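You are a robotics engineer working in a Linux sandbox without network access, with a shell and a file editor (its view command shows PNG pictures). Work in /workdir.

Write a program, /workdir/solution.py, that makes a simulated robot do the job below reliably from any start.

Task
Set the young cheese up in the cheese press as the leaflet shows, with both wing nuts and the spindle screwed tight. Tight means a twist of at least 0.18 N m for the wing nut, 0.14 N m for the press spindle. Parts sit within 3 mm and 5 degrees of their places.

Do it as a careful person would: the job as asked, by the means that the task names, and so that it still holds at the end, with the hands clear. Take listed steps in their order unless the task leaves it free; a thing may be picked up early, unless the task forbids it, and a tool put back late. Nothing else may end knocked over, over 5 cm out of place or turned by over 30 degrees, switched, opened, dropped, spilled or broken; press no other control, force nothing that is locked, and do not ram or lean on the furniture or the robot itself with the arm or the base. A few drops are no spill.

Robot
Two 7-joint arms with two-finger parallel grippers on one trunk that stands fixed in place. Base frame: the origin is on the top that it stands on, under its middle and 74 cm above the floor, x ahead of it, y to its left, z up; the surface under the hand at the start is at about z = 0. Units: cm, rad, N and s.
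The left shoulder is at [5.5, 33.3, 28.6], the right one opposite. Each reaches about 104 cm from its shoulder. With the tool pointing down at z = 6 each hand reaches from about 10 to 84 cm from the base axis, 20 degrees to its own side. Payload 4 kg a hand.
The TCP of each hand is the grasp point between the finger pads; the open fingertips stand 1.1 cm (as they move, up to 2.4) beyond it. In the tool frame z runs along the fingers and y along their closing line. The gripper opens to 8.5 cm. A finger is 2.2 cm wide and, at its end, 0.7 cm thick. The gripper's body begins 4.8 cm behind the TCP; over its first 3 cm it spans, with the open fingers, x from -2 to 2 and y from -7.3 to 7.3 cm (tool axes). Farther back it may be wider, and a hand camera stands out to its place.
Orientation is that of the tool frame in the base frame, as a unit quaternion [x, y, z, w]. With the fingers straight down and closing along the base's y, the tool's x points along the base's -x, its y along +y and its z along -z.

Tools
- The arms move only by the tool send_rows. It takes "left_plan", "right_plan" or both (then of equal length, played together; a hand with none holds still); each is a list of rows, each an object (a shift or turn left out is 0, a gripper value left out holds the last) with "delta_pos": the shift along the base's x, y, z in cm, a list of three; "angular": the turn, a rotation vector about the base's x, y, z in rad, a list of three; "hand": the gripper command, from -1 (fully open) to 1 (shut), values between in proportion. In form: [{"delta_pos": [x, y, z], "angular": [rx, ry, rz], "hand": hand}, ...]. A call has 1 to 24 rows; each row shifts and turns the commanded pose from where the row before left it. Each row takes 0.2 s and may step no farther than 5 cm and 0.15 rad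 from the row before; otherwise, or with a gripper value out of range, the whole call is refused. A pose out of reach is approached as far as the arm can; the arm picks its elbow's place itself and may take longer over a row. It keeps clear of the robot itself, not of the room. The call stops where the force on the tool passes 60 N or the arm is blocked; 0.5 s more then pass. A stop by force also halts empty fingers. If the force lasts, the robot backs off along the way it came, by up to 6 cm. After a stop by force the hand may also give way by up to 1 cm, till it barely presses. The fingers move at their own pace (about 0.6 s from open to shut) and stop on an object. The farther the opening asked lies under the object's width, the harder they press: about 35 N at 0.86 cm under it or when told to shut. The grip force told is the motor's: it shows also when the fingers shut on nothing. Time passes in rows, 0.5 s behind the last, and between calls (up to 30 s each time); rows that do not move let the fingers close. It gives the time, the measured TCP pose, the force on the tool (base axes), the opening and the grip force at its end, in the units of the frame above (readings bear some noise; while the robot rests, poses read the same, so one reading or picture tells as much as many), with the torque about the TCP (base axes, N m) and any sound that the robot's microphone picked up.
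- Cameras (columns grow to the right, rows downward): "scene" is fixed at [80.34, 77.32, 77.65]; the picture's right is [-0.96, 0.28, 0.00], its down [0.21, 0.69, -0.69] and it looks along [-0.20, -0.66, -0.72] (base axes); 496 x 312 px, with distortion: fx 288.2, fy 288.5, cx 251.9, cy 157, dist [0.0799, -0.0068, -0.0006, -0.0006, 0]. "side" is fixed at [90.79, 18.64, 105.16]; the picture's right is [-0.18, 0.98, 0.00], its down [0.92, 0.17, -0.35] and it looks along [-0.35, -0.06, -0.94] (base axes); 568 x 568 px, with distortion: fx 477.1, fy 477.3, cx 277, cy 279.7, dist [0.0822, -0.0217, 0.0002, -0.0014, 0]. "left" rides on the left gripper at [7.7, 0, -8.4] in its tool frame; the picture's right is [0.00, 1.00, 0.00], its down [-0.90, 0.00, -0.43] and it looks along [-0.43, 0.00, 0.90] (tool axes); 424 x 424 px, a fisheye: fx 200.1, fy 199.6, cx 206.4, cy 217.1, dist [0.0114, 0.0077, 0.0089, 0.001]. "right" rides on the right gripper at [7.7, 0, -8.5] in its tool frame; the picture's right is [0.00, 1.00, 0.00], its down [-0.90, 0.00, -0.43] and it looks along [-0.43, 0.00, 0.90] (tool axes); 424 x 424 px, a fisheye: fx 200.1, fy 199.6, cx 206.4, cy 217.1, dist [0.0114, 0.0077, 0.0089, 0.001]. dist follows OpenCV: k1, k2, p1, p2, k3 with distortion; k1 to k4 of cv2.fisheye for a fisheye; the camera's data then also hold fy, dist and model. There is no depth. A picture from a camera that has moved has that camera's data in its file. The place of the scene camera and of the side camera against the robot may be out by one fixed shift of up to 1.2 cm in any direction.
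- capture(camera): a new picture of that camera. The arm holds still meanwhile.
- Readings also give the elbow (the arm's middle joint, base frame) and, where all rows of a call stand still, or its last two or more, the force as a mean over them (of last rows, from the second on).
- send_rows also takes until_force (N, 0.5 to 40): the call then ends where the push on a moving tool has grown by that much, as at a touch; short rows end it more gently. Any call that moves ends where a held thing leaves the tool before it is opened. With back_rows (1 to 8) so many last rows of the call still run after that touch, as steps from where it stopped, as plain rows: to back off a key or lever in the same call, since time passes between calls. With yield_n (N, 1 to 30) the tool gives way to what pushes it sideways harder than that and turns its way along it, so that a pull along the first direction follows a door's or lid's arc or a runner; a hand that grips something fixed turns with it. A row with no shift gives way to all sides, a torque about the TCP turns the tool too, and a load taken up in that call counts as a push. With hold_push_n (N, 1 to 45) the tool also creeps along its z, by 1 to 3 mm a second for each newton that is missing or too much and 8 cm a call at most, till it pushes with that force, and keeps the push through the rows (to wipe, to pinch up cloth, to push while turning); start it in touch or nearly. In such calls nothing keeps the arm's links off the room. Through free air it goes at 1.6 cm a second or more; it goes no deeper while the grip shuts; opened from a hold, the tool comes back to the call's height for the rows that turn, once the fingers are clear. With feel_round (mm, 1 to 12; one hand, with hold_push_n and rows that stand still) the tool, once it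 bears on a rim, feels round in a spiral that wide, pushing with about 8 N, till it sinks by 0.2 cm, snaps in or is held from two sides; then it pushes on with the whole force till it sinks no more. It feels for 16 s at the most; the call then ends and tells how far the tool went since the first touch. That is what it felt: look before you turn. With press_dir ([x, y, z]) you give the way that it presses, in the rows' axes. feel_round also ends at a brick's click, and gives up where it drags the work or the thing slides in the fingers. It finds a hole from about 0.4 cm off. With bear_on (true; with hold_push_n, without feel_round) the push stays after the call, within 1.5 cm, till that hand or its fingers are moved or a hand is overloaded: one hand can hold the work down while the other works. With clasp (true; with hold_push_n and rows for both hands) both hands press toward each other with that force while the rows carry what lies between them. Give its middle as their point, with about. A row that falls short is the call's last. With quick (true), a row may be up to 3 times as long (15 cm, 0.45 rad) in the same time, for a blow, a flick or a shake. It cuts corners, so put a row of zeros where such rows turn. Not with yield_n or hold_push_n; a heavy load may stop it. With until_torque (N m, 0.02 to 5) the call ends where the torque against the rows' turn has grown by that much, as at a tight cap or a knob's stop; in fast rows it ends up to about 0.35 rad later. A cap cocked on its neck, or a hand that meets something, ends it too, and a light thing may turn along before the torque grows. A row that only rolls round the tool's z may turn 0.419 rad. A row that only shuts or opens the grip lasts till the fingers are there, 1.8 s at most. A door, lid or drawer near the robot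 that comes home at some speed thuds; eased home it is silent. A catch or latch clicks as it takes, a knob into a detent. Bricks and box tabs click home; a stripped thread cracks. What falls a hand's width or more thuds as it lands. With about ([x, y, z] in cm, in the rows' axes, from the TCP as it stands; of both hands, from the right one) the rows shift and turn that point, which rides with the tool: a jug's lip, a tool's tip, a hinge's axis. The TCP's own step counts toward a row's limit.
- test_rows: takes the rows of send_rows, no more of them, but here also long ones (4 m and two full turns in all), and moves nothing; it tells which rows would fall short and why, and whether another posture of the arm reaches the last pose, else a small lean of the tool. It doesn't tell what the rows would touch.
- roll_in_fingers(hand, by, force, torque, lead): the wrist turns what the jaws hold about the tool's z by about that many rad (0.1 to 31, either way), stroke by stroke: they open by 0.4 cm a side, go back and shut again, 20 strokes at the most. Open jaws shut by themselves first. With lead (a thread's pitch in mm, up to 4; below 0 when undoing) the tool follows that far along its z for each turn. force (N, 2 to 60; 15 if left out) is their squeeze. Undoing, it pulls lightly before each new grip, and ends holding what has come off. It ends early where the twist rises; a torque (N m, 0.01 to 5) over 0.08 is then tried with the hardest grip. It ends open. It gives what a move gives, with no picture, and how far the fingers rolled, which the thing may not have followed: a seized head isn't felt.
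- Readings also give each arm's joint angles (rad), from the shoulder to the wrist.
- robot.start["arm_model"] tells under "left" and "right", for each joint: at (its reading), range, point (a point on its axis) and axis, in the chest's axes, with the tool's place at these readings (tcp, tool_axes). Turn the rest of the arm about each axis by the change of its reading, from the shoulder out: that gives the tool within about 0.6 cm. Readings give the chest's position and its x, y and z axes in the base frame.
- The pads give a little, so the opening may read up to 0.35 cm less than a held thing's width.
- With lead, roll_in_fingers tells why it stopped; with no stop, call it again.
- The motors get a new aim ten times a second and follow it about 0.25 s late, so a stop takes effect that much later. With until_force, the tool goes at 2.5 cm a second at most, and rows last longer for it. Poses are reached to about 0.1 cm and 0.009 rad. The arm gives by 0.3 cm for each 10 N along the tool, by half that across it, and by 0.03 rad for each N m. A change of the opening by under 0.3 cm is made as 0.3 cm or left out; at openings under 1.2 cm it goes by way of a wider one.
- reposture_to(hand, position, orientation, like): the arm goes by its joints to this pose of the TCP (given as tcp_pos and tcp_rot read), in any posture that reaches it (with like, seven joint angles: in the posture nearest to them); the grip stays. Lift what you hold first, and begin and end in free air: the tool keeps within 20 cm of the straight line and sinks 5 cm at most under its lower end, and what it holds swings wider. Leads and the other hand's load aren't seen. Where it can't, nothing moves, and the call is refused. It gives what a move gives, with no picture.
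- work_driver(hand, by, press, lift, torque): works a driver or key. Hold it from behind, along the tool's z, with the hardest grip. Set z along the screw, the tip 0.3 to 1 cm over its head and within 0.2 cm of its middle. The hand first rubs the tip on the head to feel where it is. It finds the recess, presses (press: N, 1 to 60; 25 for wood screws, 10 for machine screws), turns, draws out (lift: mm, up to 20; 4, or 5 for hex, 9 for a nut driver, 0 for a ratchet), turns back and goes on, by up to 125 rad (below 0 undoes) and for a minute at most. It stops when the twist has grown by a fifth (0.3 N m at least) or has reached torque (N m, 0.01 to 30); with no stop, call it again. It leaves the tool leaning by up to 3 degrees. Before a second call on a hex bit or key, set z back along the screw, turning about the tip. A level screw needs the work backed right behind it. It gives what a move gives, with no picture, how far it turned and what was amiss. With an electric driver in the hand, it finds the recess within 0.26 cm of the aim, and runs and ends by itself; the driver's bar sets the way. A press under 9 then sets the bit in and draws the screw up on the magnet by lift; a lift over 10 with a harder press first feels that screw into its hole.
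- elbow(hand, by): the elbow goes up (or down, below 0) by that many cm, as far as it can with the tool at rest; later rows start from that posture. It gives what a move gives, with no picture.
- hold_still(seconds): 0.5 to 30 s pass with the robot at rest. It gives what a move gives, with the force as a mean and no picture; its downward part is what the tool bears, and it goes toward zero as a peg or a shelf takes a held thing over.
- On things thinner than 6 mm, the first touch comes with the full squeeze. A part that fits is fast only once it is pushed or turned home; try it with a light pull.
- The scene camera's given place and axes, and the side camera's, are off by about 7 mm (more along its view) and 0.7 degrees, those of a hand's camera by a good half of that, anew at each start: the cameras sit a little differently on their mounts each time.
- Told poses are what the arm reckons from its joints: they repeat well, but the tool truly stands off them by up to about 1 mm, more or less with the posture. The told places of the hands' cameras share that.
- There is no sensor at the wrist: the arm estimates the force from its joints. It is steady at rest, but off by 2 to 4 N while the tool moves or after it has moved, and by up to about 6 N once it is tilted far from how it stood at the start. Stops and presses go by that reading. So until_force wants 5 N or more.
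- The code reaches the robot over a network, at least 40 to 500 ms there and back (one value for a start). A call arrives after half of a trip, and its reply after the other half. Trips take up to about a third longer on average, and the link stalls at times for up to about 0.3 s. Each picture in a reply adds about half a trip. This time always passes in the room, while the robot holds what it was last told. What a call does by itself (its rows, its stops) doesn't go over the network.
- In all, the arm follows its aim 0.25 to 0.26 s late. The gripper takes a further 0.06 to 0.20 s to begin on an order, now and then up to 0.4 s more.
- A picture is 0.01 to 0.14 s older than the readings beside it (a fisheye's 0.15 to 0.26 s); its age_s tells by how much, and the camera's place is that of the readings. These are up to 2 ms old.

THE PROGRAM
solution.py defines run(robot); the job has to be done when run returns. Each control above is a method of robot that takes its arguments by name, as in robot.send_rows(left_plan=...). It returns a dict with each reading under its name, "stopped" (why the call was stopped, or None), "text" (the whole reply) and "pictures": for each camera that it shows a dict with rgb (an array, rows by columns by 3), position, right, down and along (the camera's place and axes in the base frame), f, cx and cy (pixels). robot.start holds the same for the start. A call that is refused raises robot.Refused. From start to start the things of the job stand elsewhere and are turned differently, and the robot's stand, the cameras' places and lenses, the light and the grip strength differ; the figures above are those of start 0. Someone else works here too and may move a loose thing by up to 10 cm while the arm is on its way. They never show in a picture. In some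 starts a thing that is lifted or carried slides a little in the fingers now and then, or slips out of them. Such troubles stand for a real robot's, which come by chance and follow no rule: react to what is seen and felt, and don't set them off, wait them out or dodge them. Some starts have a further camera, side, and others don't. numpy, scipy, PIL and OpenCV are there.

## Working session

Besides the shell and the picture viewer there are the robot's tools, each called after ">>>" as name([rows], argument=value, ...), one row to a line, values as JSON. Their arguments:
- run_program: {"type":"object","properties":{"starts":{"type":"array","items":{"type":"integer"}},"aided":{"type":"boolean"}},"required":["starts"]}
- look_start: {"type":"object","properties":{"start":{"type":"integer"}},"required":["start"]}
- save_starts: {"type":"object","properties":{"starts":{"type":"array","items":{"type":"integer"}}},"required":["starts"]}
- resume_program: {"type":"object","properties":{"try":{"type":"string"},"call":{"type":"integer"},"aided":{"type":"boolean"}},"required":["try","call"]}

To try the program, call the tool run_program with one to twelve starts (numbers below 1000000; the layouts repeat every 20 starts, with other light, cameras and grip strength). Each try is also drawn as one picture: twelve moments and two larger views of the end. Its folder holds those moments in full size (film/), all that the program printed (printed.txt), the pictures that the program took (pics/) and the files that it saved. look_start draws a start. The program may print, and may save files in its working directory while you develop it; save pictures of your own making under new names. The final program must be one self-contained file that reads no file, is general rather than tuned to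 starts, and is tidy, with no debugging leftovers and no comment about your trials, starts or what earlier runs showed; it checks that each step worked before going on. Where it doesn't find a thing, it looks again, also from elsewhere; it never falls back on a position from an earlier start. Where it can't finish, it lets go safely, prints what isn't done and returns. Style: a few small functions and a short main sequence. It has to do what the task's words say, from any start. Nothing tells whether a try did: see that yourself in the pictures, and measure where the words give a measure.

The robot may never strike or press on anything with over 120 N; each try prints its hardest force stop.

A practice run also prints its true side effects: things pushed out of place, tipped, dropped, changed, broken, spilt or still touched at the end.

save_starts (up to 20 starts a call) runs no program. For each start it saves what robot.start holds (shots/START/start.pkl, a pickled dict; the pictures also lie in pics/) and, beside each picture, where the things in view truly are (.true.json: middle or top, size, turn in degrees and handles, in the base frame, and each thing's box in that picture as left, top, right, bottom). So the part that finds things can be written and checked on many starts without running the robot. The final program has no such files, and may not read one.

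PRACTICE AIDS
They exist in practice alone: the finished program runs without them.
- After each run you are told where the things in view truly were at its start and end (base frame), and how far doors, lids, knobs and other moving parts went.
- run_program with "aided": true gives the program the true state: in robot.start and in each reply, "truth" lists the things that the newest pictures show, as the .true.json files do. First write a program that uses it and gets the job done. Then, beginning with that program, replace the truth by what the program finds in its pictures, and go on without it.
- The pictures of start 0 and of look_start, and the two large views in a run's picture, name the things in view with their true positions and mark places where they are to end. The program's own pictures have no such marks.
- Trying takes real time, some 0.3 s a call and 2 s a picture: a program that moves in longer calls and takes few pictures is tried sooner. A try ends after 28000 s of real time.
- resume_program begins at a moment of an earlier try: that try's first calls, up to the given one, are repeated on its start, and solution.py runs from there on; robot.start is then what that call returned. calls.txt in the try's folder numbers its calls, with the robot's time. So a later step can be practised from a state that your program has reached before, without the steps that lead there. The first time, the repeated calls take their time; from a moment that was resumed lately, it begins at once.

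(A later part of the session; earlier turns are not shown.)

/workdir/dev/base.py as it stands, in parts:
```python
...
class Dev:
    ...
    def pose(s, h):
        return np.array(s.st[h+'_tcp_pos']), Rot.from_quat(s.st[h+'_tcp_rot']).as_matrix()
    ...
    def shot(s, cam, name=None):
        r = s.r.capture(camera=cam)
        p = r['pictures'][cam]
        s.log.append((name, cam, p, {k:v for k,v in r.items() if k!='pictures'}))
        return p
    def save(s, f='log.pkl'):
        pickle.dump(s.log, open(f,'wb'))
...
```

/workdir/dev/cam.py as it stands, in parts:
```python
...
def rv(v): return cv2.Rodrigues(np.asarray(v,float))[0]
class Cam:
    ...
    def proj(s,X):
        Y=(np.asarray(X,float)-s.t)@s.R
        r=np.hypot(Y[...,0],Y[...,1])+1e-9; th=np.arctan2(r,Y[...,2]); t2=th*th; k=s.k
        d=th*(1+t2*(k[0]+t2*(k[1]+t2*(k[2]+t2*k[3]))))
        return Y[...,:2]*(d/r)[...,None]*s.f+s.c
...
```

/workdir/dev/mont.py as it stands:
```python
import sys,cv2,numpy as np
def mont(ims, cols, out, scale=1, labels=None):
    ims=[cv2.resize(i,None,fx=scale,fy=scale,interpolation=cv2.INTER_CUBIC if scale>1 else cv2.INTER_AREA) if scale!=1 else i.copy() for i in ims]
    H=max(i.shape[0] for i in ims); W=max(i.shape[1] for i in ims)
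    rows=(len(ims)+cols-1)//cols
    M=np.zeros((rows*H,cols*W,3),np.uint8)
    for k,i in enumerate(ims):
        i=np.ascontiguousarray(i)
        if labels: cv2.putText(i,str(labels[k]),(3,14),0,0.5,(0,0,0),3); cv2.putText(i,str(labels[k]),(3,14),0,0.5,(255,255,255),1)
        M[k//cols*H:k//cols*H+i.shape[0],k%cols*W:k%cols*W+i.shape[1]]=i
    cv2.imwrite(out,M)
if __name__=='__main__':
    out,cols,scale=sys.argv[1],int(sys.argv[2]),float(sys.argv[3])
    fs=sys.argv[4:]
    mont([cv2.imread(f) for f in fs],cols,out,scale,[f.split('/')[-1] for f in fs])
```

```bash
cd /workdir; python3 -c "
import sys; sys.path.insert(0,'dev')
from cam import *
import re
L=pickle.load(open('runs/004_start0/log.pkl','rb'))
print({k:(v if k!='truth' else '') for k,v in L[4][3].items()})
tcps=[[44.29,12.94,26.04],[44.3,12.79,23.95],[44.33,12.93,24.06],[45.3,12.93,17.98],[47.81,21.37,19.24],[45.13,19.87,18.23],[49.8,15.95,12.64]]
s=pickle.load(open('shots/0/start.pkl','rb'))
c=Cam(s['pictures']['left']); R=Rot.from_quat(s['left_tcp_rot']).as_matrix()
off=(np.array(s['left_tcp_pos'])-c.t)@c.R; print(off)
for l,t in zip(L[4:11],tcps):
    c=Cam(l[2]); print((np.array(t)-c.t)@c.R, l[2]['age_s'], l[2]['position'], l[2]['right'])
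for i in range(20):
    s=pickle.load(open(f'shots/{i}/start.pkl','rb'))
    o=[]
    for h in ('left','right'):
        c=Cam(s['pictures'][h]); R=Rot.from_quat(s[h+'_tcp_rot']).as_matrix()
        o+=[((c.t-s[h+'_tcp_pos'])@R).round(2), np.degrees(Rot.from_matrix((R.T@c.R)@np.array([[0,1,0],[-0.9026,0,-0.4305],[-0.4305,0,0.9026]])).as_rotvec()).round(2)]
    print(i,*o, s['pictures']['left']['f'], s['pictures']['left']['cx'], s['pictures']['left']['dist'][0])
"
```

```text
{'stopped': None, 'text': 'taken', 'taken': '', 'truth': ''}
[ 0.09136736  3.25120541 10.97072994]
[-0.10230108  3.31163152 10.97130946] 0.251 [52.02 12.79 34.5 ] [-0.0028 -1.     -0.0031]
[-0.05427077  3.34531469 10.98803551] 0.229 [50.2   7.82 32.46] [-0.641  -0.7675  0.0026]
[-0.11237372  3.1782677  10.95585627] 0.231 [50.25 17.71 32.56] [ 0.6435 -0.7655 -0.0045]
[-0.1324487   3.3362106  10.96143951] 0.225 [53.05 12.86 26.42] [ 0.0025 -1.      0.0051]
[-0.10946064  3.29266959 10.93969585] 0.248 [57.38 26.53 22.75] [ 0.482  -0.8762  0.0051]
[-0.08981625  3.23222923 10.97203387] 0.25 [53.35 24.28 24.85] [ 0.4825 -0.8759 -0.0021]
[-0.09344573  3.28503646 10.92406533] 0.225 [59.05 20.9  17.12] [ 0.4784 -0.8781  0.0033]
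0 [ 7.66 -0.1  -8.5 ] [-0.04 -0.02 -0.02] [ 7.67 -0.08 -8.54] [-0.03  0.01 -0.04] 200.1 206.4 0.0114
1 [ 7.68  0.11 -8.46] [-0.01 -0.03  0.01] [ 7.69  0.04 -8.54] [-0.08 -0.05  0.02] 200.1 206.4 0.0114
2 [ 7.74 -0.07 -8.46] [ 0.05 -0.01  0.04] [ 7.72  0.   -8.5 ] [0.03 0.07 0.05] 200.1 206.4 0.0114
3 [ 7.61  0.1  -8.45] [0.01 0.01 0.03] [ 7.64  0.01 -8.52] [-0.05  0.06  0.05] 200.1 206.4 0.0114
4 [ 7.6   0.08 -8.5 ] [-0.02  0.1  -0.01] [ 7.63  0.03 -8.56] [ 0.06 -0.01 -0.02] 200.1 206.4 0.0114
5 [ 7.55  0.08 -8.49] [-0.   -0.03 -0.03] [ 7.65  0.06 -8.55] [ 0.04 -0.02 -0.01] 200.1 206.4 0.0114
6 [ 7.77 -0.04 -8.49] [-0.07  0.09  0.01] [ 7.75 -0.01 -8.52] [-0.04  0.03  0.05] 200.1 206.4 0.0114
7 [ 7.6  -0.08 -8.51] [0.11 0.12 0.01] [ 7.66 -0.03 -8.54] [ 0.05  0.12 -0.  ] 200.1 206.4 0.0114
8 [ 7.62 -0.04 -8.17] [ 0.03 -0.01 -0.07] [ 7.69 -0.01 -8.52] [-0.06  0.03 -0.08] 200.1 206.4 0.0114
9 [ 7.57 -0.04 -8.48] [-0.02  0.02 -0.01] [ 7.63 -0.03 -8.53] [-0.04 -0.11 -0.02] 200.1 206.4 0.0114
10 [ 7.77 -0.03 -8.49] [ 0.01 -0.04  0.01] [ 7.74  0.01 -8.53] [ 0.03 -0.05  0.08] 200.1 206.4 0.0114
11 [ 7.75  0.13 -8.47] [-0.05  0.03  0.06] [ 7.71  0.02 -8.54] [-0.05  0.12  0.03] 200.1 206.4 0.0114
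12 [ 7.78 -0.04 -8.5 ] [-0.03  0.04 -0.03] [ 7.76 -0.02 -8.54] [-0.03 -0.01  0.09] 200.1 206.4 0.0114
13 [ 7.7  -0.12 -8.49] [ 0.07 -0.07 -0.  ] [ 7.68 -0.04 -8.55] [ 0.05 -0.06  0.05] 200.1 206.4 0.0114
14 [ 7.81 -0.01 -8.52] [0.06 0.1  0.07] [ 7.72 -0.01 -8.57] [0.   0.13 0.04] 200.1 206.4 0.0114
15 [ 7.75  0.04 -8.45] [-0.07  0.02 -0.  ] [ 7.7   0.03 -8.52] [-0.11  0.02 -0.02] 200.1 206.4 0.0114
16 [ 7.79 -0.04 -8.49] [-0.04  0.12 -0.07] [ 7.76 -0.01 -8.55] [-0.05  0.08 -0.07] 200.1 206.4 0.0114
17 [ 7.7   0.11 -8.47] [-0.    0.03 -0.09] [ 7.69  0.06 -8.5 ] [ 0.03  0.   -0.02] 200.1 206.4 0.0114
18 [ 7.77 -0.09 -8.48] [0.05 0.03 0.01] [ 7.7  -0.05 -8.58] [-0.03  0.08 -0.03] 200.1 206.4 0.0114
19 [ 7.58  0.   -8.48] [-0.05  0.03  0.09] [ 7.62 -0.01 -8.52] [-0.1  -0.04  0.1 ] 200.1 206.4 0.0114
```

```bash
cd /workdir; cat > dev/e3.py <<'EOF'
def run(robot):
    d = Dev(robot)
    h='left'
    def rel(tag):
        p = d.shot(h); x, R = d.pose(h)
        C = Rot.from_matrix(np.stack([p['right'],p['down'],p['along']],1)).as_matrix()
        print(tag, d.st['t'], x, d.st[h+'_tcp_rot'], 'cam', np.array(p['position']), ((np.array(p['position'])-x)@R).round(2), d.st[h+'_force'])
    rel('start')
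    tot = d.pose(h)[0]
    for dp in ([4,0,0],[0,4,0],[0,0,-4],[-4,0,0],[0,-4,0],[0.1,0,0],[0.1,0,0],[0.05,0,0],[0.05,0,0],[0,0,0.1],[0,0,0]):
        n = 3 if max(map(abs,dp))>1 else 1
        tot = tot + n*np.array(dp)
        d.st = robot.send_rows(left_plan=[{'delta_pos':dp}]*n); print('cmd', tot); rel('moved')
        if n>1:
            d.st = robot.hold_still(seconds=0.5); rel('hold ')
            d.st = robot.hold_still(seconds=1.0); rel('hold ')
    print(d.st['text'])
    r = robot.test_rows(left_plan=[{'delta_pos':[60,0,0]}]); print(r)
    r = robot.test_rows(left_plan=[{'angular':[0,0,-2]}]); print(r)
    for hand in (0,0.5,0.9,1,-0.5,-1):
        d.st = robot.send_rows(left_plan=[{'hand':hand}]); print(hand, d.st['t'], d.st['left_grip_width'], d.st['left_finger_force'], d.st['left_tcp_pos']); d.shot(h,'f')
    d.save()
EOF
cat dev/base.py dev/kin.py dev/e3.py > solution.py
```

```text
(no output)
```

>>> run_program(starts=[0])

```text
start 0: the program ran to its end; ended at 53 s after 57 calls; force stops 0; side effects: none; picture: runs/005_start0/film.png
truly, at the start (base frame, cm): cheese press middle [44.3, 12.9, 7.5], turned -97.0 degrees; draining disc middle [60.3, -13.8, 2.0], turned 86.0 degrees; cheese mould middle [69.7, -11.5, 3.3], turned -109.0 degrees; young cheese middle [48.6, -9.5, 3.0], turned -32.0 degrees; wooden follower middle [40.5, -23.0, 2.8], turned 67.0 degrees; crossbar middle [61.4, 37.6, 1.6], turned -86.0 degrees; press spindle middle [47.5, 46.1, 3.3], turned -72.0 degrees; wing nut middle [52.9, 29.5, 1.9], turned 43.0 degrees; wing nut middle [58.3, 52.0, 1.9], turned -108.0 degrees; mould parts board middle [52.4, -19.3, 0.8], turned 86.0 degrees; spindle parts board middle [52.1, 39.6, 1.9], turned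 87.0 degrees; cheese press leaflet middle [24.8, 7.6, 13.3], turned 92.0 degrees
truly, at the end (base frame, cm): cheese press middle [44.3, 12.9, 7.5], turned -97.0 degrees; draining disc middle [60.3, -13.8, 2.0], turned 86.0 degrees; cheese mould middle [69.7, -11.5, 3.3], turned -109.0 degrees; young cheese middle [48.6, -9.5, 3.0], turned -32.0 degrees; wooden follower middle [40.5, -23.0, 2.8], turned 67.0 degrees; crossbar middle [61.4, 37.6, 1.6], turned -86.0 degrees; press spindle middle [47.5, 46.1, 3.3], turned -72.0 degrees; wing nut middle [52.9, 29.5, 1.9], turned 43.0 degrees; wing nut middle [58.3, 52.0, 1.9], turned -108.0 degrees; spindle parts board middle [52.1, 39.6, 1.9], turned 87.0 degrees; mould parts board middle [52.4, -19.3, 0.8], turned 86.0 degrees; cheese press leaflet middle [24.8, 7.6, 13.3], turned 92.0 degrees
.27 34.41 16.28]
moved 35.1 [42.23 34.43 16.3 ] [0.0, 1.0, 0.0, 0.0] cam [34.57 34.33 24.76] [ 7.66 -0.1  -8.46] [-0.3, 1.3, 0.9]
cmd [42.32 34.41 16.28]
moved 36.5 [42.31 34.41 16.3 ] [0.0, 1.0, 0.0, 0.0] cam [34.66 34.31 24.77] [ 7.65 -0.1  -8.47] [-1.1, 1.7, 1.0]
cmd [42.37 34.41 16.28]
moved 37.9 [42.3  34.42 16.3 ] [0.0, 1.0, 0.0, 0.0] cam [34.66 34.32 24.77] [ 7.64 -0.1  -8.47] [-1.1, 1.7, 1.0]
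cmd [42.37 34.41 16.38]
moved 39.4 [42.33 34.41 16.39] [0.0, 1.0, 0.0, 0.0] cam [34.66 34.31 24.87] [ 7.67 -0.1  -8.48] [0.0, 1.6, 0.8]
cmd [42.37 34.41 16.38]
moved 40.9 [42.33 34.4  16.38] [0.0, 1.0, 0.0, 0.0] cam [34.65 34.31 24.87] [ 7.68 -0.09 -8.49] [0.0, 1.6, 0.7]
t: 40.9
left_tcp_pos: [42.33, 34.4, 16.38]
left_tcp_rot: [0.0, 1.0, 0.0, 0.0]
left_force: [0.0, 1.6, 0.7]
left_mean force: [-0.04, 1.54, 0.68]
left_wrist_torque: [-0.13, -0.14, 0.01]
left_grip_width: 8.51
left_finger_force: 0.1
left_joint angles: [-0.885, 0.707, -1.312, 1.967, 0.778, 1.108, 2.375]
left_elbow: [22.2, 54.42, 60.99]
right_tcp_pos: [49.88, -33.5, 24.44]
right_tcp_rot: [0.0, 1.0, 0.0, 0.0]
right_force: [0.1, 0.1, 0.0]
right_mean force: [0.04, 0.17, 0.03]
right_wrist_torque: [0.0, 0.12, 0.02]
right_grip_width: 8.51
right_finger_force: 0.1
right_joint angles: [0.691, 0.522, 1.091, 1.641, -0.48, 1.278, -2.653]
right_elbow: [23.1, -20.01, 64.8]
left joints allow a turn about the tool's z of: [1.222, -6.283]
chest position: [-0.02, -0.01, 28.59]
chest axes: [[1.0, 0.0, 0.0], [0.0, 1.0, 0.0], [0.0, 0.0, 1.0]]
{'stopped': None, 'text': 'left hand would fall short: row 1 (row 1: joint 7 at its end (1 is at the shoulder); short by 25.6 cm and 0.0 rad; no clear posture reaches the last pose from here)', 'left hand would fall short': 'row 1 (row 1: joint 7 at its end (1 is at the shoulder); short by 25.6 cm and 0.0 rad; no clear posture reaches the last pose from here)', 'pictures': {}}
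{'stopped': None, 'text': 'left hand would fall short: row 1 (row 1: joint 6, 7 at its end (1 is at the shoulder); short by 0.1 cm and 0.716 rad; another posture of the arm reaches the last pose)', 'left hand would fall short': 'row 1 (row 1: joint 6, 7 at its end (1 is at the shoulder); short by 0.1 cm and 0.716 rad; another posture of the arm reaches the last pose)', 'pictures': {}}
0 43.3 4.29 0.0 [42.33, 34.4, 16.38]
0.5 45.0 2.07 0.1 [42.33, 34.4, 16.38]
0.9 46.9 0.37 0.1 [42.33, 34.4, 16.38]
1 48.9 0.0 28.2 [42.33, 34.4, 16.38]
-0.5 51.0 6.4 0.1 [42.33, 34.4, 16.38]
-1 52.8 8.47 0.0 [42.33, 34.4, 16.38]
```

```bash
cd /workdir; cat runs/005_start0/printed.txt | head -44 | cut -c1-170
```

```text
start 0.0 [42.07 34.41 28.28] [0.0, 1.0, 0.0, 0.0] cam [34.41 34.32 36.78] [ 7.66 -0.09 -8.5 ] [0.0, 0.0, 0.0]
cmd [54.07 34.41 28.28]
moved 2.4 [53.99 34.44 28.37] [0.0, 1.0, 0.0, 0.001] cam [46.33 34.33 36.84] [ 7.64 -0.11 -8.49] [0.6, -0.1, -0.7]
hold  4.2 [53.99 34.43 28.35] [0.0, 1.0, 0.0, 0.0] cam [46.33 34.33 36.83] [ 7.66 -0.1  -8.48] [0.6, 0.0, -0.7]
hold  6.5 [53.99 34.44 28.35] [0.0, 1.0, 0.0, 0.0] cam [46.33 34.33 36.83] [ 7.66 -0.11 -8.48] [0.6, 0.0, -0.7]
cmd [54.07 46.41 28.28]
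moved 9.0 [54.12 46.32 28.34] [0.0, 1.0, 0.0, 0.0] cam [46.44 46.22 36.82] [ 7.68 -0.1  -8.48] [-0.9, 0.1, 0.1]
hold  10.8 [54.12 46.32 28.34] [0.0, 1.0, 0.0, 0.0] cam [46.44 46.22 36.82] [ 7.68 -0.1  -8.48] [-0.9, 0.2, 0.1]
hold  13.0 [54.12 46.32 28.34] [0.0, 1.0, 0.0, 0.0] cam [46.44 46.22 36.82] [ 7.68 -0.1  -8.48] [-0.9, 0.1, 0.1]
cmd [54.07 46.41 16.28]
moved 14.9 [54.17 46.29 16.3 ] [0.0, 1.0, 0.0, 0.0] cam [46.4  46.2  24.76] [ 7.77 -0.09 -8.46] [-0.3, 0.9, 1.4]
hold  16.6 [54.07 46.29 16.31] [0.0, 1.0, 0.0, 0.0] cam [46.4  46.2  24.79] [ 7.67 -0.09 -8.48] [-0.3, 0.7, 1.2]
hold  18.9 [54.07 46.29 16.31] [0.0, 1.0, 0.0, 0.0] cam [46.4  46.2  24.79] [ 7.67 -0.09 -8.48] [-0.2, 0.7, 1.2]
cmd [42.07 46.41 16.28]
moved 20.8 [41.99 46.37 16.27] [0.0, 1.0, 0.001, 0.002] cam [34.44 46.23 24.78] [ 7.52 -0.12 -8.54] [1.9, 1.0, 0.7]
hold  22.6 [42.12 46.32 16.3 ] [0.0, 1.0, 0.0, 0.0] cam [34.45 46.23 24.78] [ 7.67 -0.09 -8.48] [-0.1, -0.1, -0.1]
hold  24.9 [42.12 46.32 16.3 ] [0.0, 1.0, 0.0, 0.0] cam [34.45 46.23 24.77] [ 7.67 -0.09 -8.47] [-0.1, -0.1, 0.0]
cmd [42.07 34.41 16.28]
moved 27.5 [42.03 34.49 16.31] [0.0, 1.0, 0.0, 0.0] cam [34.36 34.4  24.79] [ 7.67 -0.09 -8.48] [1.6, 0.9, 1.4]
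hold  29.2 [42.03 34.49 16.31] [0.0, 1.0, 0.0, 0.0] cam [34.36 34.4  24.79] [ 7.67 -0.09 -8.48] [1.6, 0.9, 1.4]
hold  31.5 [42.03 34.49 16.31] [0.0, 1.0, 0.0, 0.0] cam [34.36 34.4  24.79] [ 7.67 -0.09 -8.48] [1.6, 0.9, 1.4]
cmd [42.17 34.41 16.28]
moved 33.7 [42.14 34.46 16.3 ] [0.0, 1.0, 0.0, 0.0] cam [34.45 34.37 24.78] [ 7.69 -0.09 -8.48] [0.8, 0.8, 1.1]
cmd [42.27 34.41 16.28]
moved 35.1 [42.23 34.43 16.3 ] [0.0, 1.0, 0.0, 0.0] cam [34.57 34.33 24.76] [ 7.66 -0.1  -8.46] [-0.3, 1.3, 0.9]
cmd [42.32 34.41 16.28]
moved 36.5 [42.31 34.41 16.3 ] [0.0, 1.0, 0.0, 0.0] cam [34.66 34.31 24.77] [ 7.65 -0.1  -8.47] [-1.1, 1.7, 1.0]
cmd [42.37 34.41 16.28]
moved 37.9 [42.3  34.42 16.3 ] [0.0, 1.0, 0.0, 0.0] cam [34.66 34.32 24.77] [ 7.64 -0.1  -8.47] [-1.1, 1.7, 1.0]
cmd [42.37 34.41 16.38]
moved 39.4 [42.33 34.41 16.39] [0.0, 1.0, 0.0, 0.0] cam [34.66 34.31 24.87] [ 7.67 -0.1  -8.48] [0.0, 1.6, 0.8]
cmd [42.37 34.41 16.38]
moved 40.9 [42.33 34.4  16.38] [0.0, 1.0, 0.0, 0.0] cam [34.65 34.31 24.87] [ 7.68 -0.09 -8.49] [0.0, 1.6, 0.7]
t: 40.9
left_tcp_pos: [42.33, 34.4, 16.38]
left_tcp_rot: [0.0, 1.0, 0.0, 0.0]
left_force: [0.0, 1.6, 0.7]
left_mean force: [-0.04, 1.54, 0.68]
left_wrist_torque: [-0.13, -0.14, 0.01]
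left_grip_width: 8.51
left_finger_force: 0.1
left_joint angles: [-0.885, 0.707, -1.312, 1.967, 0.778, 1.108, 2.375]
left_elbow: [22.2, 54.42, 60.99]
right_tcp_pos: [49.88, -33.5, 24.44]
```

```bash
cd /workdir
cat > dev/edge.py <<'EOF'
from cam import *
from scipy.spatial import ConvexHull
def lathe(*profile, n=40, at=(0,0), phase=0):
    a = np.arange(n)*2*np.pi/n + phase
    return np.vstack([np.c_[at[0]+r*np.cos(a), at[1]+r*np.sin(a), np.full(n, z)] for r, z in profile])
def box(xs, ys, zs): return np.array([(x,y,z) for x in xs for y in ys for z in zs], float)
class Shape:
    def __init__(s, pieces, rims=(), step=0.2):
        s.pieces = pieces; s.planes = []; rows = []
        for v in pieces:
            hull = ConvexHull(v); eq = hull.equations
            s.planes.append(np.unique(eq.round(6), axis=0))
            for i, near in enumerate(hull.neighbors):
                for k, j in enumerate(near):
                    if j > i and eq[i,:3] @ eq[j,:3] < 0.9999:
                        a, b = v[np.delete(hull.simplices[i], k)]
                        L = np.linalg.norm(b-a); m = max(1, round(L/step))
                        rows += [np.r_[a+(b-a)*(t+.5)/m, (b-a)/L, eq[i,:3], eq[j,:3], L/m, eq[i,:3]@eq[j,:3] < 0.9] for t in range(m)]
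        for x, y, z, r, up in rims:
            m = round(2*np.pi*r/step)
            rows += [np.r_[x+r*np.cos(a), y+r*np.sin(a), z, -np.sin(a), np.cos(a), 0, 0,0,up, 0,0,up, 2*np.pi*r/m, 1] for a in np.arange(m)*2*np.pi/m]
        e = np.array(rows); s.P, s.T, s.n1, s.n2, s.w, s.sharp = e[:,:3], e[:,3:6], e[:,6:9], e[:,9:12], e[:,12], e[:,13] > 0
    def visible(s, eye):
        v = eye - s.P
        f1, f2 = (v*s.n1).sum(1) > 0, (v*s.n2).sum(1) > 0
        idx = np.flatnonzero((f1 != f2) | (f1 & s.sharp))
        P, v = s.P[idx], v[idx]; hidden = np.zeros(len(idx), bool)
        for pl in s.planes:
            d = P @ pl[:,:3].T + pl[:,3] + 0.01; r = v @ pl[:,:3].T + 1e-9; t = -d/r
            hidden |= np.where(r < 0, t, 0).max(1) < np.where(r > 0, t, 1).min(1)
        return idx[~hidden]
def edges(shape, cam, p, R):
    i = shape.visible((cam.t - p) @ R)
    X = shape.P[i] @ R.T + p
    u = cam.proj(X); t = cam.proj(X + 0.01*shape.T[i] @ R.T) - u
    n = np.c_[-t[:,1], t[:,0]]/ (np.linalg.norm(t,axis=1)[:,None]+1e-9)
    ok = (np.linalg.norm(u-cam.c,axis=1) < 205) & (u.min(1)>3) & (u.max(1)<420)
    if getattr(cam,'mask',None) is not None: ok[ok] &= cam.mask[u[ok,1].astype(int), u[ok,0].astype(int)]
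    return i[ok], u[ok], n[ok]
def seek(cam, u, n, reach):
    if not hasattr(cam,'img'): cam.img = cv2.GaussianBlur(np.log(cam.rgb.astype(np.float32)+60), (0,0), 0.6)
    d = np.arange(-2*reach-1, 2*reach+1.1, 0.5)
    q = (u[:,None] + d[:,None]*n[:,None]).astype(np.float32)
    prof = cv2.remap(cam.img, q[...,0], q[...,1], cv2.INTER_CUBIC)
    g = np.linalg.norm(prof[:,2:] - prof[:,:-2], axis=2); d = d[1:-1]
    peak = (g[:,1:-1] >= g[:,2:]) & (g[:,1:-1] > g[:,:-2])
    sc = peak*np.minimum(g[:,1:-1], 0.3)*np.exp(-0.5*(d[1:-1]/reach)**2)
    k = sc.argmax(1)+1; r = np.arange(len(u))
    a, b, c = g[r,k-1], g[r,k], g[r,k+1]
    return d[k] + np.clip(0.25*(a-c)/(a-2*b+c-1e-9), -.5, .5), np.minimum(b/0.12, 1)*(sc.max(1)>0)
def fit(build, x0, sig, reaches=(4,3,2,1.5,1,1,0.8), verbose=False):
    """build(x) -> list of (shape, cam, p, R); generic GN"""
    x = np.array(x0, float); sig = np.array(sig, float); free = np.flatnonzero(sig > 0)
    for reach in reaches:
        items = build(x); obs = []
        for sh, cam, p, R in items:
            i, u, n = edges(sh, cam, p, R)
            if len(i): obs.append((i, u, n, *seek(cam, u, n, reach)))
            else: obs.append((i,u,n,np.zeros(0),np.zeros(0)))
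        J = []
        for k in free:
            y = x.copy(); y[k] += 1e-4
            J.append(np.concatenate([((cam.proj(sh.P[i] @ R.T + p) - u)*n).sum(1)/1e-4 for (sh,cam,p,R),(i,u,n,d,w) in zip(build(y), obs)]))
        J = np.array(J).T; d = np.concatenate([o[3] for o in obs]); w0 = np.concatenate([o[4] for o in obs])
        dx = np.zeros(len(free))
        for _ in range(5):
            w = w0/(1+((d-J@dx)/(0.5*reach))**2)
            H = (J.T*w)@J + np.diag(1/sig[free]**2)
            dx = np.linalg.solve(H, (J.T*w)@d - (x-x0)[free]/sig[free]**2)
        x[free] += dx
    if verbose: print('n',len(d),'med',np.median(np.abs(d-J@dx)).round(3),'x',x.round(3),'sd',np.sqrt(np.diag(np.linalg.inv(H))).round(3))
    return x, items, obs
def overlay(sh, cam, p, R, half=None, out=360, show=True):
    i,u,n = edges(sh,cam,p,R); U=cam.proj(np.vstack(sh.pieces)@R.T+p)
    c=(U.min(0)+U.max(0))/2; half = half or (U.max(0)-U.min(0)).max()/2+6
    k=out/(2*half); M=np.array([[k,0,-k*(c[0]-half)],[0,k,-k*(c[1]-half)]])
    im=cv2.warpAffine(np.ascontiguousarray(cam.rgb[:,:,::-1]),M,(out,out),flags=cv2.INTER_CUBIC)
    if show:
        for q in u@M[:,:2].T+M[:,2]: cv2.circle(im,(int(q[0]*8),int(q[1]*8)),6,(255,0,255),-1,cv2.LINE_AA,3)
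    return im
def rz(a): return rv([0,0,a])
EOF
cat > dev/g1.py <<'EOF'
from edge import *; from mont import mont
L=pickle.load(open('runs/004_start0/log.pkl','rb')); L3=pickle.load(open('runs/003_start0/log.pkl','rb'))
pics=[l[2] for l in L[4:11]]+[l[2] for l in L3[-3:]]
def press(H=1.2,rr=4.9,ri=4.55,rh=1.6,sh=11.0,rp=0.6,rs=0.37):
    return Shape([box((-9.2,9.2),(-6,6),(0,H))]+[lathe((rp,H),(rp,sh),at=(x,0),n=24) for x in (-7,7)]+[lathe((rs,sh),(rs,15),at=(x,0),n=24) for x in (-7,7)], rims=[(0,0,rh,rr,1),(0,0,rh,ri,1)], step=0.3)
S=press()
def build(x):
    out=[]
    for p in pics:
        c=Cam(p,x[4:]); c.mask=np.ones((424,424),bool); c.mask[262:]=0
        out.append((S,c,x[:3],rz(x[3])))
    return out
x,items,obs=fit(build,np.r_[44.3,12.9,0,np.radians(-97),np.zeros(6)],[1,1,.01,.1,.3,.3,.3,.01,.01,.01],verbose=True)
np.save('tmp/x0.npy',x)
mont([overlay(*it,out=600) for it in [items[k] for k in (3,4,6,7,8)]]+[overlay(*items[9],half=150,out=600)],3,'tmp/a.png')
EOF
PYTHONPATH=dev python3 dev/g1.py
```

```text
Traceback (most recent call last):
  File "/workdir/dev/g1.py", line 1, in <module>
    from edge import *; from mont import mont
    ^^^^^^^^^^^^^^^^^^
  File "/workdir/dev/edge.py", line 1, in <module>
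    from cam import *
  File "/workdir/dev/cam.py", line 1, in <module>
    import numpy as np, cv2, pickle
ModuleNotFoundError: No module named 'cv2'
```

View /workdir/tmp/a.png

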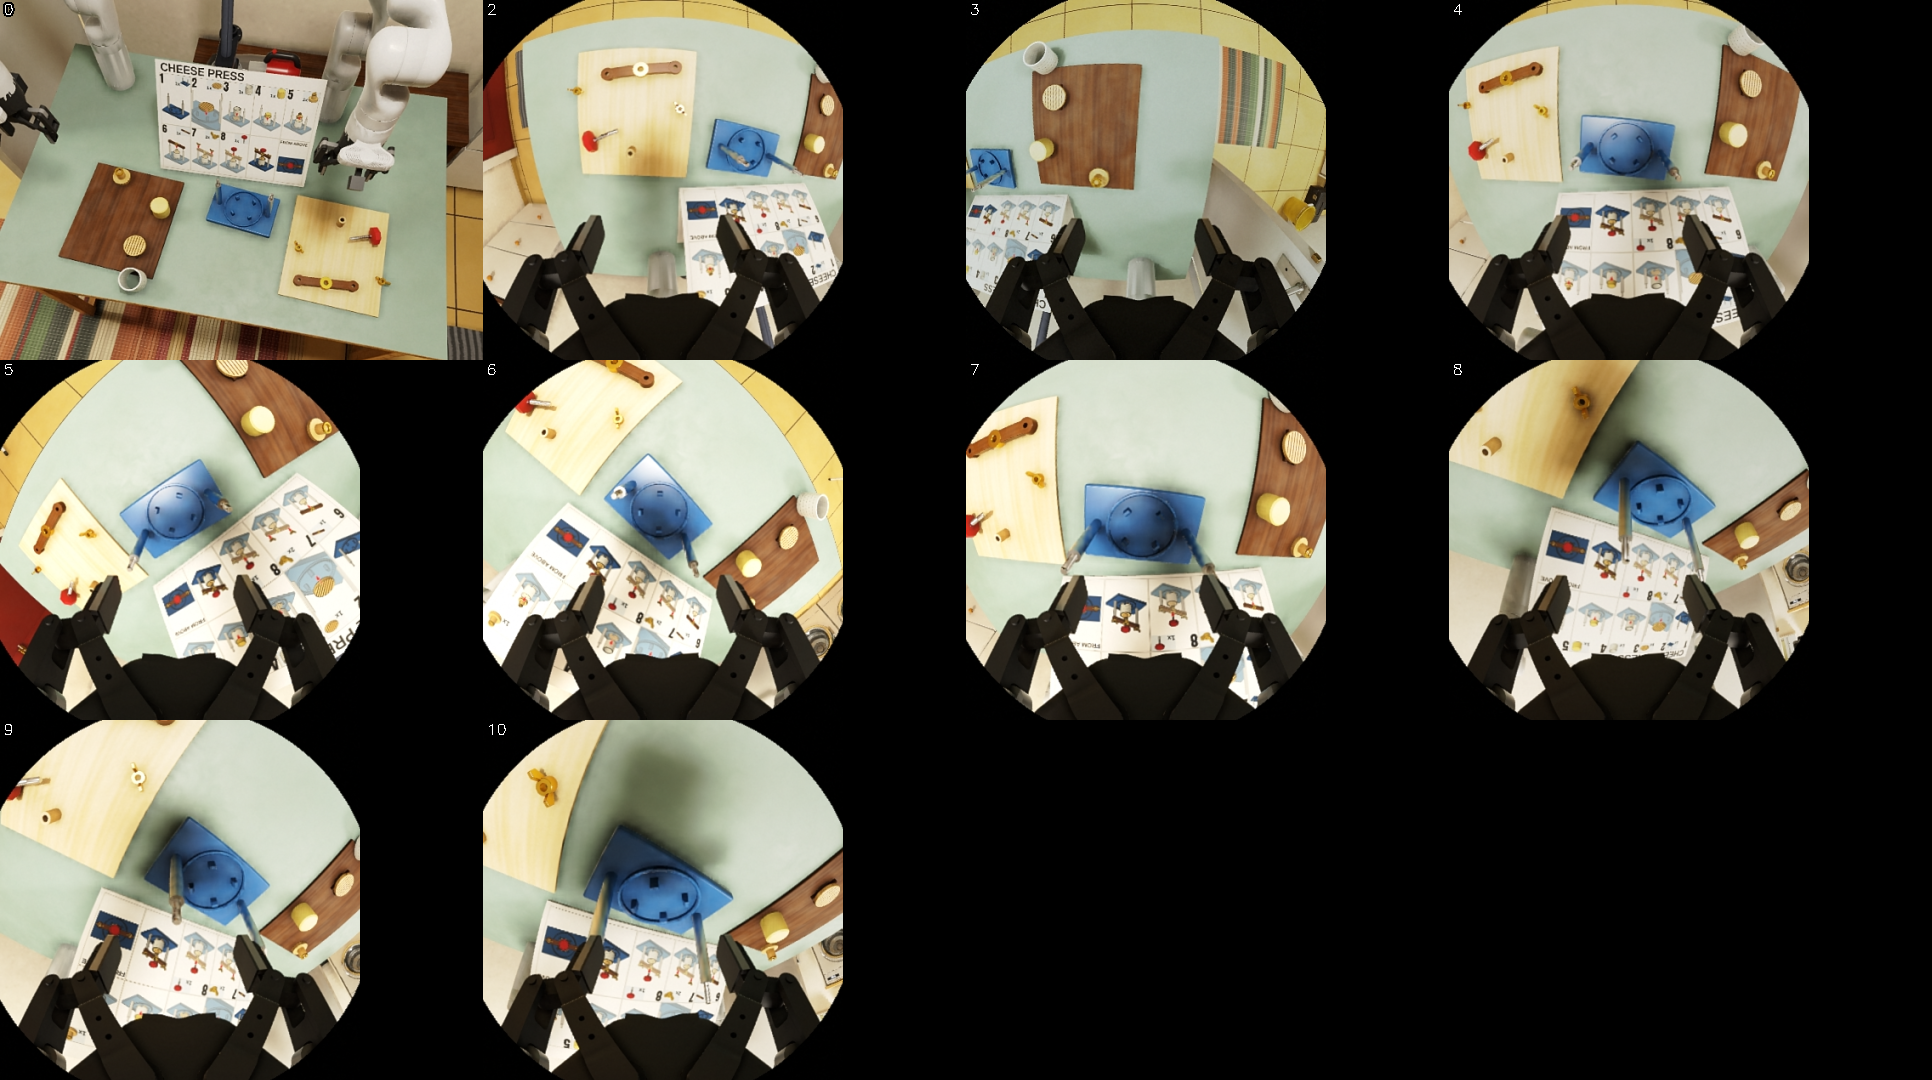

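```bash
cd /workdir; echo $PYTHONPATH; python3 dev/g1.py
```

```text
n 6877 med 0.494 x [ 4.4319e+01  1.2824e+01  7.0000e-03 -1.6780e+00 -1.9400e-01 -1.4500e-01
  2.3200e-01  3.0000e-03  4.0000e-03 -2.0000e-03] sd [0.004 0.004 0.009 0.001 0.013 0.014 0.013 0.001 0.001 0.001]
```

View /workdir/tmp/a.png

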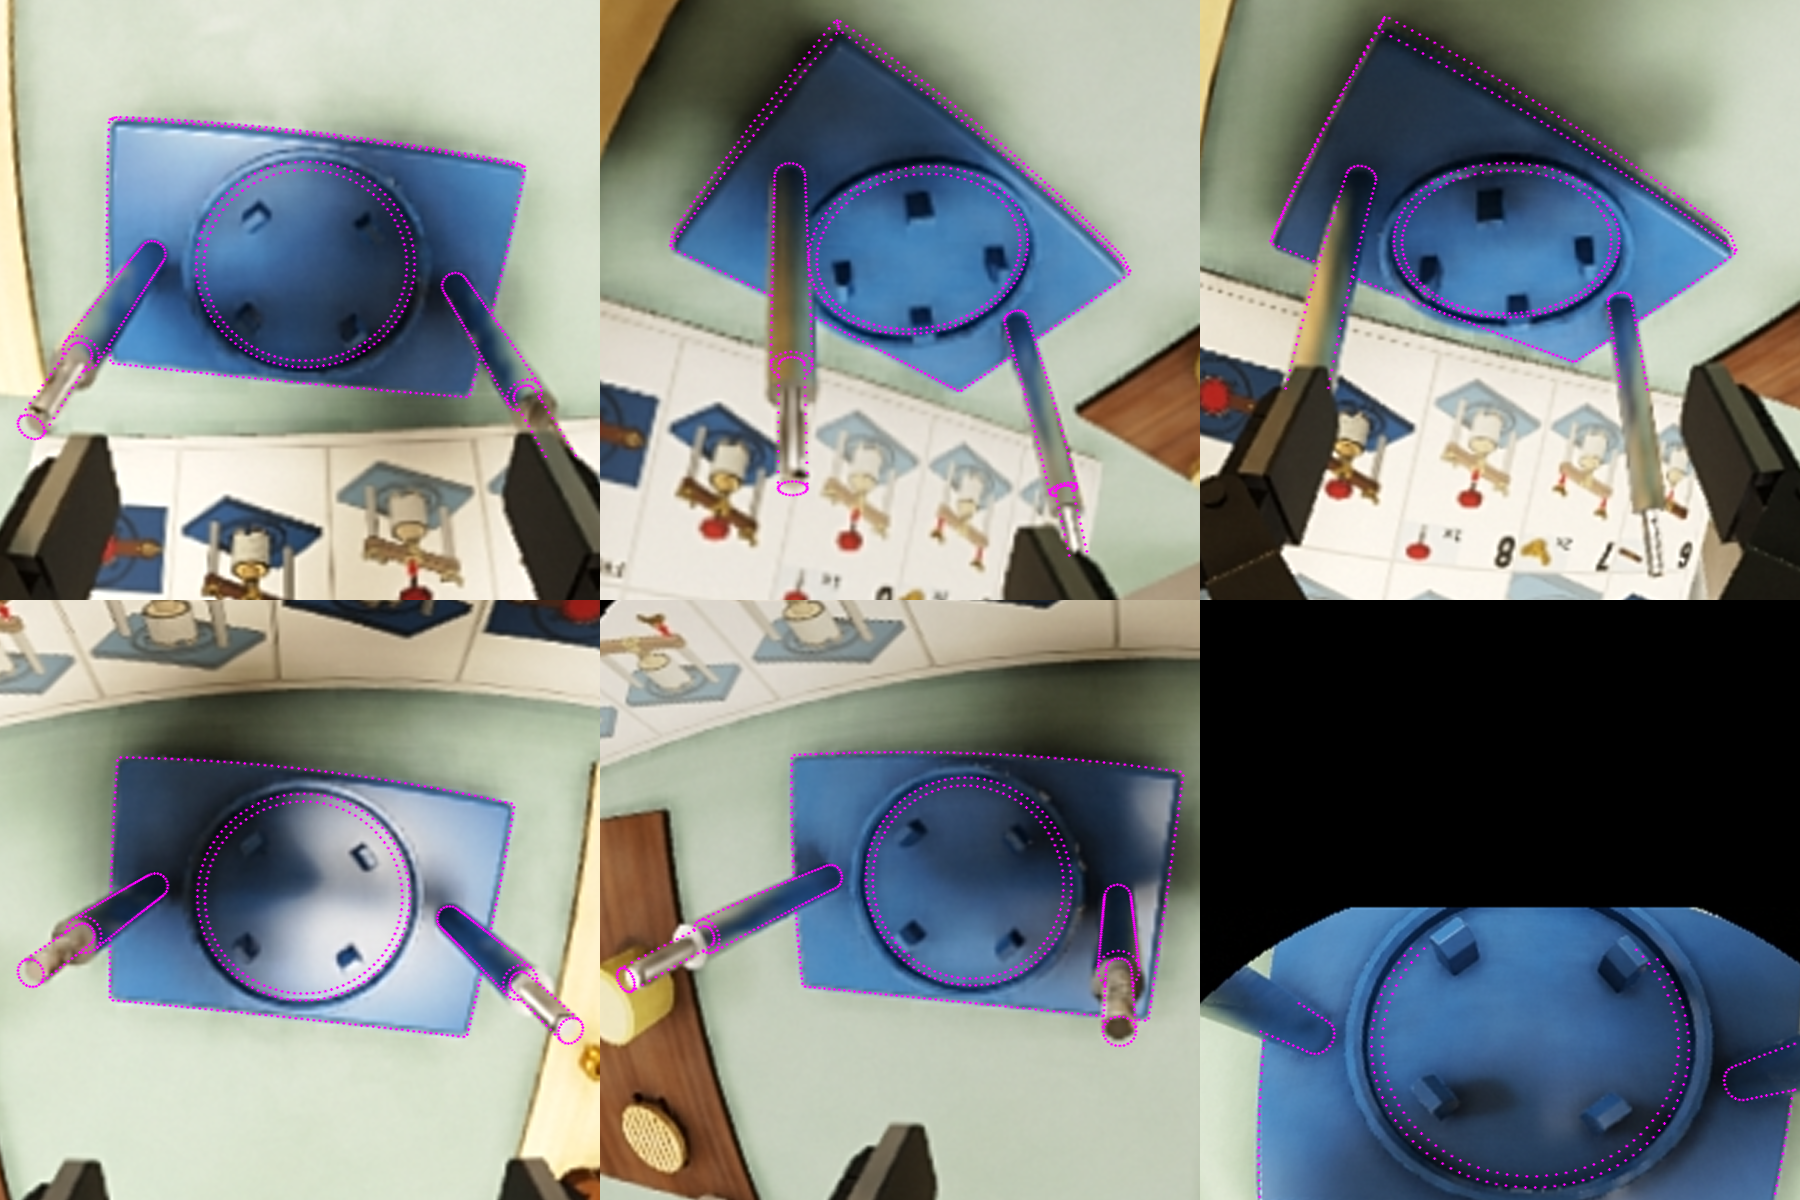

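```bash
cd /workdir; cat >> dev/edge.py <<'EOF'
np.set_printoptions(suppress=True, linewidth=160)
from scipy.spatial import cKDTree
def fit_dims(make, dims, sig_d, build, x0, sig, reaches=(3,2,2,1.5,1,1,0.8,0.8)):
    """make(**dims)->Shape; build(shape,x)->items"""
    keys=[k for k in dims if sig_d.get(k,0.3)>0]; dims=dict(dims); x=np.array(x0,float); sig=np.array(sig,float); free=np.flatnonzero(sig>0)
    z0=np.r_[x[free],[dims[k] for k in keys]]; sg=np.r_[sig[free],[sig_d.get(k,0.3) for k in keys]]
    for reach in reaches:
        S=make(**dims); items=build(S,x); obs=[]
        for sh,cam,p,R in items:
            i,u,n=edges(sh,cam,p,R); obs.append((i,u,n,*seek(cam,u,n,reach)))
        J=[]
        for k in free:
            y=x.copy(); y[k]+=1e-4
            J.append(np.concatenate([((cam.proj(sh.P[i]@R.T+p)-u)*n).sum(1)/1e-4 for (sh,cam,p,R),(i,u,n,d,w) in zip(build(S,y),obs)]))
        for k in keys:
            S2=make(**{**dims,k:dims[k]+0.003})
            f=lambda s: np.c_[s.P, s.n1+s.n2, np.abs(s.T)]
            D=S2.P[cKDTree(f(S2)).query(f(S))[1]]-S.P; D-=S.T*(D*S.T).sum(1)[:,None]; D[np.linalg.norm(D,axis=1)>0.012]=0
            J.append(np.concatenate([((cam.proj((S.P+D)[i]@R.T+p)-u)*n).sum(1)/0.003 for (sh,cam,p,R),(i,u,n,d,w) in zip(items,obs)]))
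        J=np.array(J).T; d=np.concatenate([o[3] for o in obs]); w0=np.concatenate([o[4] for o in obs])
        z=np.r_[x[free],[dims[k] for k in keys]]; dz=np.zeros(len(z))
        for _ in range(5):
            w=w0/(1+((d-J@dz)/(0.5*reach))**2); H=(J.T*w)@J+np.diag(1/sg**2)
            dz=np.linalg.solve(H,(J.T*w)@d-(z-z0)/sg**2)
        x[free]+=dz[:len(free)]
        for k,v in zip(keys,dz[len(free):]): dims[k]+=v
    print('med',np.median(np.abs(d-J@dz)).round(3),'x',x.round(3),{k:round(float(v),2) for k,v in dims.items()})
    S=make(**dims)
    return dims,x,build(S,x)
EOF
cat > dev/g1.py <<'EOF'
from edge import *; from mont import mont
L=pickle.load(open('runs/004_start0/log.pkl','rb')); L3=pickle.load(open('runs/003_start0/log.pkl','rb'))
pics=[l[2] for l in L[4:11]]+[l[2] for l in L3[-3:]]
def press(H,rr,ri,rh,sh,rp,rs,X,top,bx,by,p0,p1,ph,pw):
    pegs=[box((p0,p1),(-pw,pw),(H,ph))@rz(np.pi/4+k*np.pi/2).T for k in range(4)]
    return Shape([box((-bx,bx),(-by,by),(0,H))]+[lathe((rp,H),(rp,sh),at=(x,0),n=24) for x in (-X,X)]+[lathe((rs,sh),(rs,top),at=(x,0),n=24) for x in (-X,X)]+pegs, rims=[(0,0,rh,rr,1),(0,0,rh,ri,1)], step=0.3)
def build(S,x):
    out=[]
    for p in pics:
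        c=Cam(p,x[4:]); c.mask=np.ones((424,424),bool); c.mask[255:]=0
        out.append((S,c,x[:3],rz(x[3])))
    return out
dims,x,items=fit_dims(press,dict(H=1.0,rr=5.6,ri=5.2,rh=1.6,sh=12,rp=0.65,rs=0.35,X=7,top=14.9,bx=9.2,by=6,p0=3.0,p1=3.5,ph=2.4,pw=0.4),{},build,np.r_[44.3,12.9,0,np.radians(-96.5),np.zeros(6)],[1,1,.001,.1,.3,.3,.3,.01,.01,.01])
np.save('tmp/x0.npy',x)
mont([overlay(*it,out=500) for it in [items[k] for k in (4,8)]]+[overlay(*items[9],half=120,out=500)],3,'tmp/a.png')
E=x[4:]
def mk(pics,E):
    def b(S,x):
        out=[]
        for p in pics:
            c=Cam(p,E); c.mask=np.ones((424,424),bool); c.mask[275:]=0
            out.append((S,c,x[:3],rv(x[3:6])@R0))
        return out
    return b
ims=[]
def nut(r,h,hole,x0,x1,x2,z0,z1,z2,t,z3):
    prof=[(x0,z0),(x1,z1),(x1,z2),(x2,z2),(x0,z3)]
    return Shape([lathe((r,0),(r,h),n=24)]+[np.array([(s*x,y,z) for x,z in prof for y in (-t,t)]) for s in (-1,1)],rims=[(0,0,h,hole,1),(0,0,0,hole,-1)],step=0.1)
R0=rz(np.radians(43))
d,x,items=fit_dims(nut,dict(r=.9,h=1.0,hole=.4,x0=.8,x1=2.0,x2=1.4,z0=0.2,z1=1.0,z2=2.1,t=.18,z3=1.0),dict(x0=0),mk([l[2] for l in L[11:14]+L[8:11]],E),[52.9,29.5,.8,0,0,0],[1,1,.01,0,0,.1])
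ims+=[overlay(*it,out=300) for it in items[:3]]
def spindle(r,k0,k1,k2,r0,r2,rs,rt,zt,top):
    c=1/np.cos(np.pi/8)
    return Shape([lathe((r0*c,k0),(r*c,k1),(r*c,k2),(r2*c,top),n=8,phase=np.pi/8),lathe((rs,zt),(rs,k0),n=24),lathe((rt,0),(rt,zt),n=24)],step=0.15)
R0=rz(np.radians(-72))@rv([0,-np.pi/2,0]); p0=np.array([47.5,46.1,3.3])-R0[:,2]*3.85
d,x,items=fit_dims(spindle,dict(r=2.5,k0=5.7,k1=6.0,k2=7.3,r0=2.2,r2=2.1,rs=.45,rt=.4,zt=2,top=7.7),dict(zt=0),mk([l[2] for l in L[14:17]+L3[12:14]],E),[*p0,0,0,0],[1,1,.1,0,0,.1])
ims+=[overlay(*it,out=300) for it in items[:3]]
def bar(w,h,re,he,X,rb,hb,hole,hb2):
    return Shape([box((-X,X),(-w,w),(0,h)),lathe((rb,0),(rb,hb))]+[lathe((re,0),(re,he),at=(x,0)) for x in (-X,X)],rims=[(x,0,he,hole,1) for x in (-X,X)]+[(0,0,hb,hb2,1)])
R0=rz(np.radians(-86))
d,x,items=fit_dims(bar,dict(w=1.1,h=1.4,re=1.4,he=1.4,X=7,rb=1.6,hb=1.6,hole=.45,hb2=.6),{},mk([l[2] for l in L[17:20]+L3[8:10]],E),[61.4,37.6,.8,0,0,0],[1,1,.01,0,0,.1])
ims+=[overlay(*it,out=300,half=50) for it in items[:2]]
R0=np.eye(3)
d,x,items=fit_dims(lambda r,h,hole: Shape([lathe((r,0),(r,h))],rims=[(0,0,h,hole,1)]),dict(r=.9,h=3,hole=.5),{},mk([l[2] for l in L[15:16]+L3[12:14]+L[8:10]],E),[43.6,40,.8,0,0,0],[1,1,.01,0,0,0],reaches=(6,5,4,3,2,1,1))
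ims+=[overlay(*it,out=300) for it in items[1:2]]
# right camera: calibrate on the disc
E=np.zeros(6); P=[l[2] for l in L[20:23]+L3[0:4]]
def b(S,x):
    return [(S,Cam(p,x[3:]),x[:3],np.eye(3)) for p in P]
d,x,items=fit_dims(lambda r,h: Shape([lathe((r,0),(r,h))]),dict(r=2.9,h=.8),dict(r=0,h=0),b,[60.3,-13.8,1.6,0,0,0,0,0,0],[1,1,.01,.3,.3,.3,.005,.005,.005],reaches=(6,5,4,3,2,1,1)); E=x[3:]
np.save('tmp/E0r.npy',E)
d,x,items=fit_dims(lambda r,h,c,c2,r2: Shape([lathe((r2,0),(r,c),(r,h-c2),(r2,h))]),dict(r=2.4,h=4.4,c=.3,c2=.3,r2=2.15),{},mk([l[2] for l in L[23:26]+L3[4:6]],E),[48.6,-9.5,.8,0,0,0],[1,1,.01,0,0,0])
ims+=[overlay(*it,out=300) for it in items[1:2]]
d,x,items=fit_dims(lambda r,h,rs,z1,rb,top,hole: Shape([lathe((r,0),(r,h)),lathe((rs,h),(rs,z1)),lathe((rb,z1),(rb,top))],rims=[(0,0,top,hole,1)]),dict(r=2.45,h=1,rs=1.1,z1=3.5,rb=1.15,top=3.9,hole=.8),{},mk([l[2] for l in L[26:29]+L3[6:8]],E),[40.5,-23,.8,0,0,0],[1,1,.01,0,0,0])
ims+=[overlay(*it,out=300) for it in items[0:2]]
d,x,items=fit_dims(lambda r,h,ri: Shape([lathe((r,0),(r,h))],rims=[(0,0,h,ri,1)]),dict(r=2.9,h=5.6,ri=2.55),{},mk([l[2] for l in L[29:32]+L3[1:4]],E),[69.2,-11.5,.5,0,.19,0],[1,1,.2,.2,.2,0],reaches=(6,5,4,3,2,1,1))
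ims+=[overlay(*it,out=300) for it in items[0:2]]
mont(ims,5,'tmp/b.png')
EOF
python3 dev/g1.py
```

```text
med 0.37 x [44.307 12.835  0.    -1.683 -0.16  -0.1   -0.069 -0.001  0.002  0.003] {'H': 1.65, 'rr': 5.6, 'ri': 5.2, 'rh': 1.6, 'sh': 12.23, 'rp': 0.7, 'rs': 0.33, 'X': 7.0, 'top': 15.01, 'bx': 9.12, 'by': 5.93, 'p0': 3.03, 'p1': 3.76, 'ph': 1.89, 'pw': 0.45}
med 0.364 x [52.9   29.446  0.801  0.     0.    -0.003] {'r': 0.86, 'h': 1.23, 'hole': 0.4, 'x0': 0.8, 'x1': 1.92, 'x2': 1.17, 'z0': 0.28, 'z1': 1.17, 'z2': 2.08, 't': 0.17, 'z3': 1.32}
med 0.486 x [48.617 42.596  3.388  0.     0.     0.011] {'r': 2.39, 'k0': 5.87, 'k1': 5.89, 'k2': 7.08, 'r0': 2.18, 'r2': 1.84, 'rs': 0.41, 'rt': 0.45, 'zt': 2.0, 'top': 7.49}
med 0.39 x [61.461 37.521  0.814  0.     0.    -0.003] {'w': 1.05, 'h': 1.62, 're': 1.33, 'he': 1.66, 'X': 7.0, 'rb': 1.58, 'hb': 1.65, 'hole': 0.42, 'hb2': 0.58}
med 0.459 x [43.661 39.924  0.804  0.     0.     0.   ] {'r': 0.95, 'h': 2.95, 'hole': 0.47}
med 0.18 x [ 60.259 -13.856   1.602   0.116  -0.348  -0.232   0.004   0.002  -0.   ] {'r': 2.9, 'h': 0.8}
med 0.29 x [48.648 -9.532  0.801  0.     0.     0.   ] {'r': 2.42, 'h': 4.2, 'c': 0.3, 'c2': 0.03, 'r2': 2.4}
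med 0.357 x [ 40.497 -22.981   0.802   0.      0.      0.   ] {'r': 2.47, 'h': 1.19, 'rs': 1.16, 'z1': 3.51, 'rb': 1.18, 'top': 3.94, 'hole': 0.79}
med 0.26 x [ 69.143 -11.488   0.595   0.016   0.185   0.   ] {'r': 2.91, 'h': 5.54, 'ri': 2.51}
```

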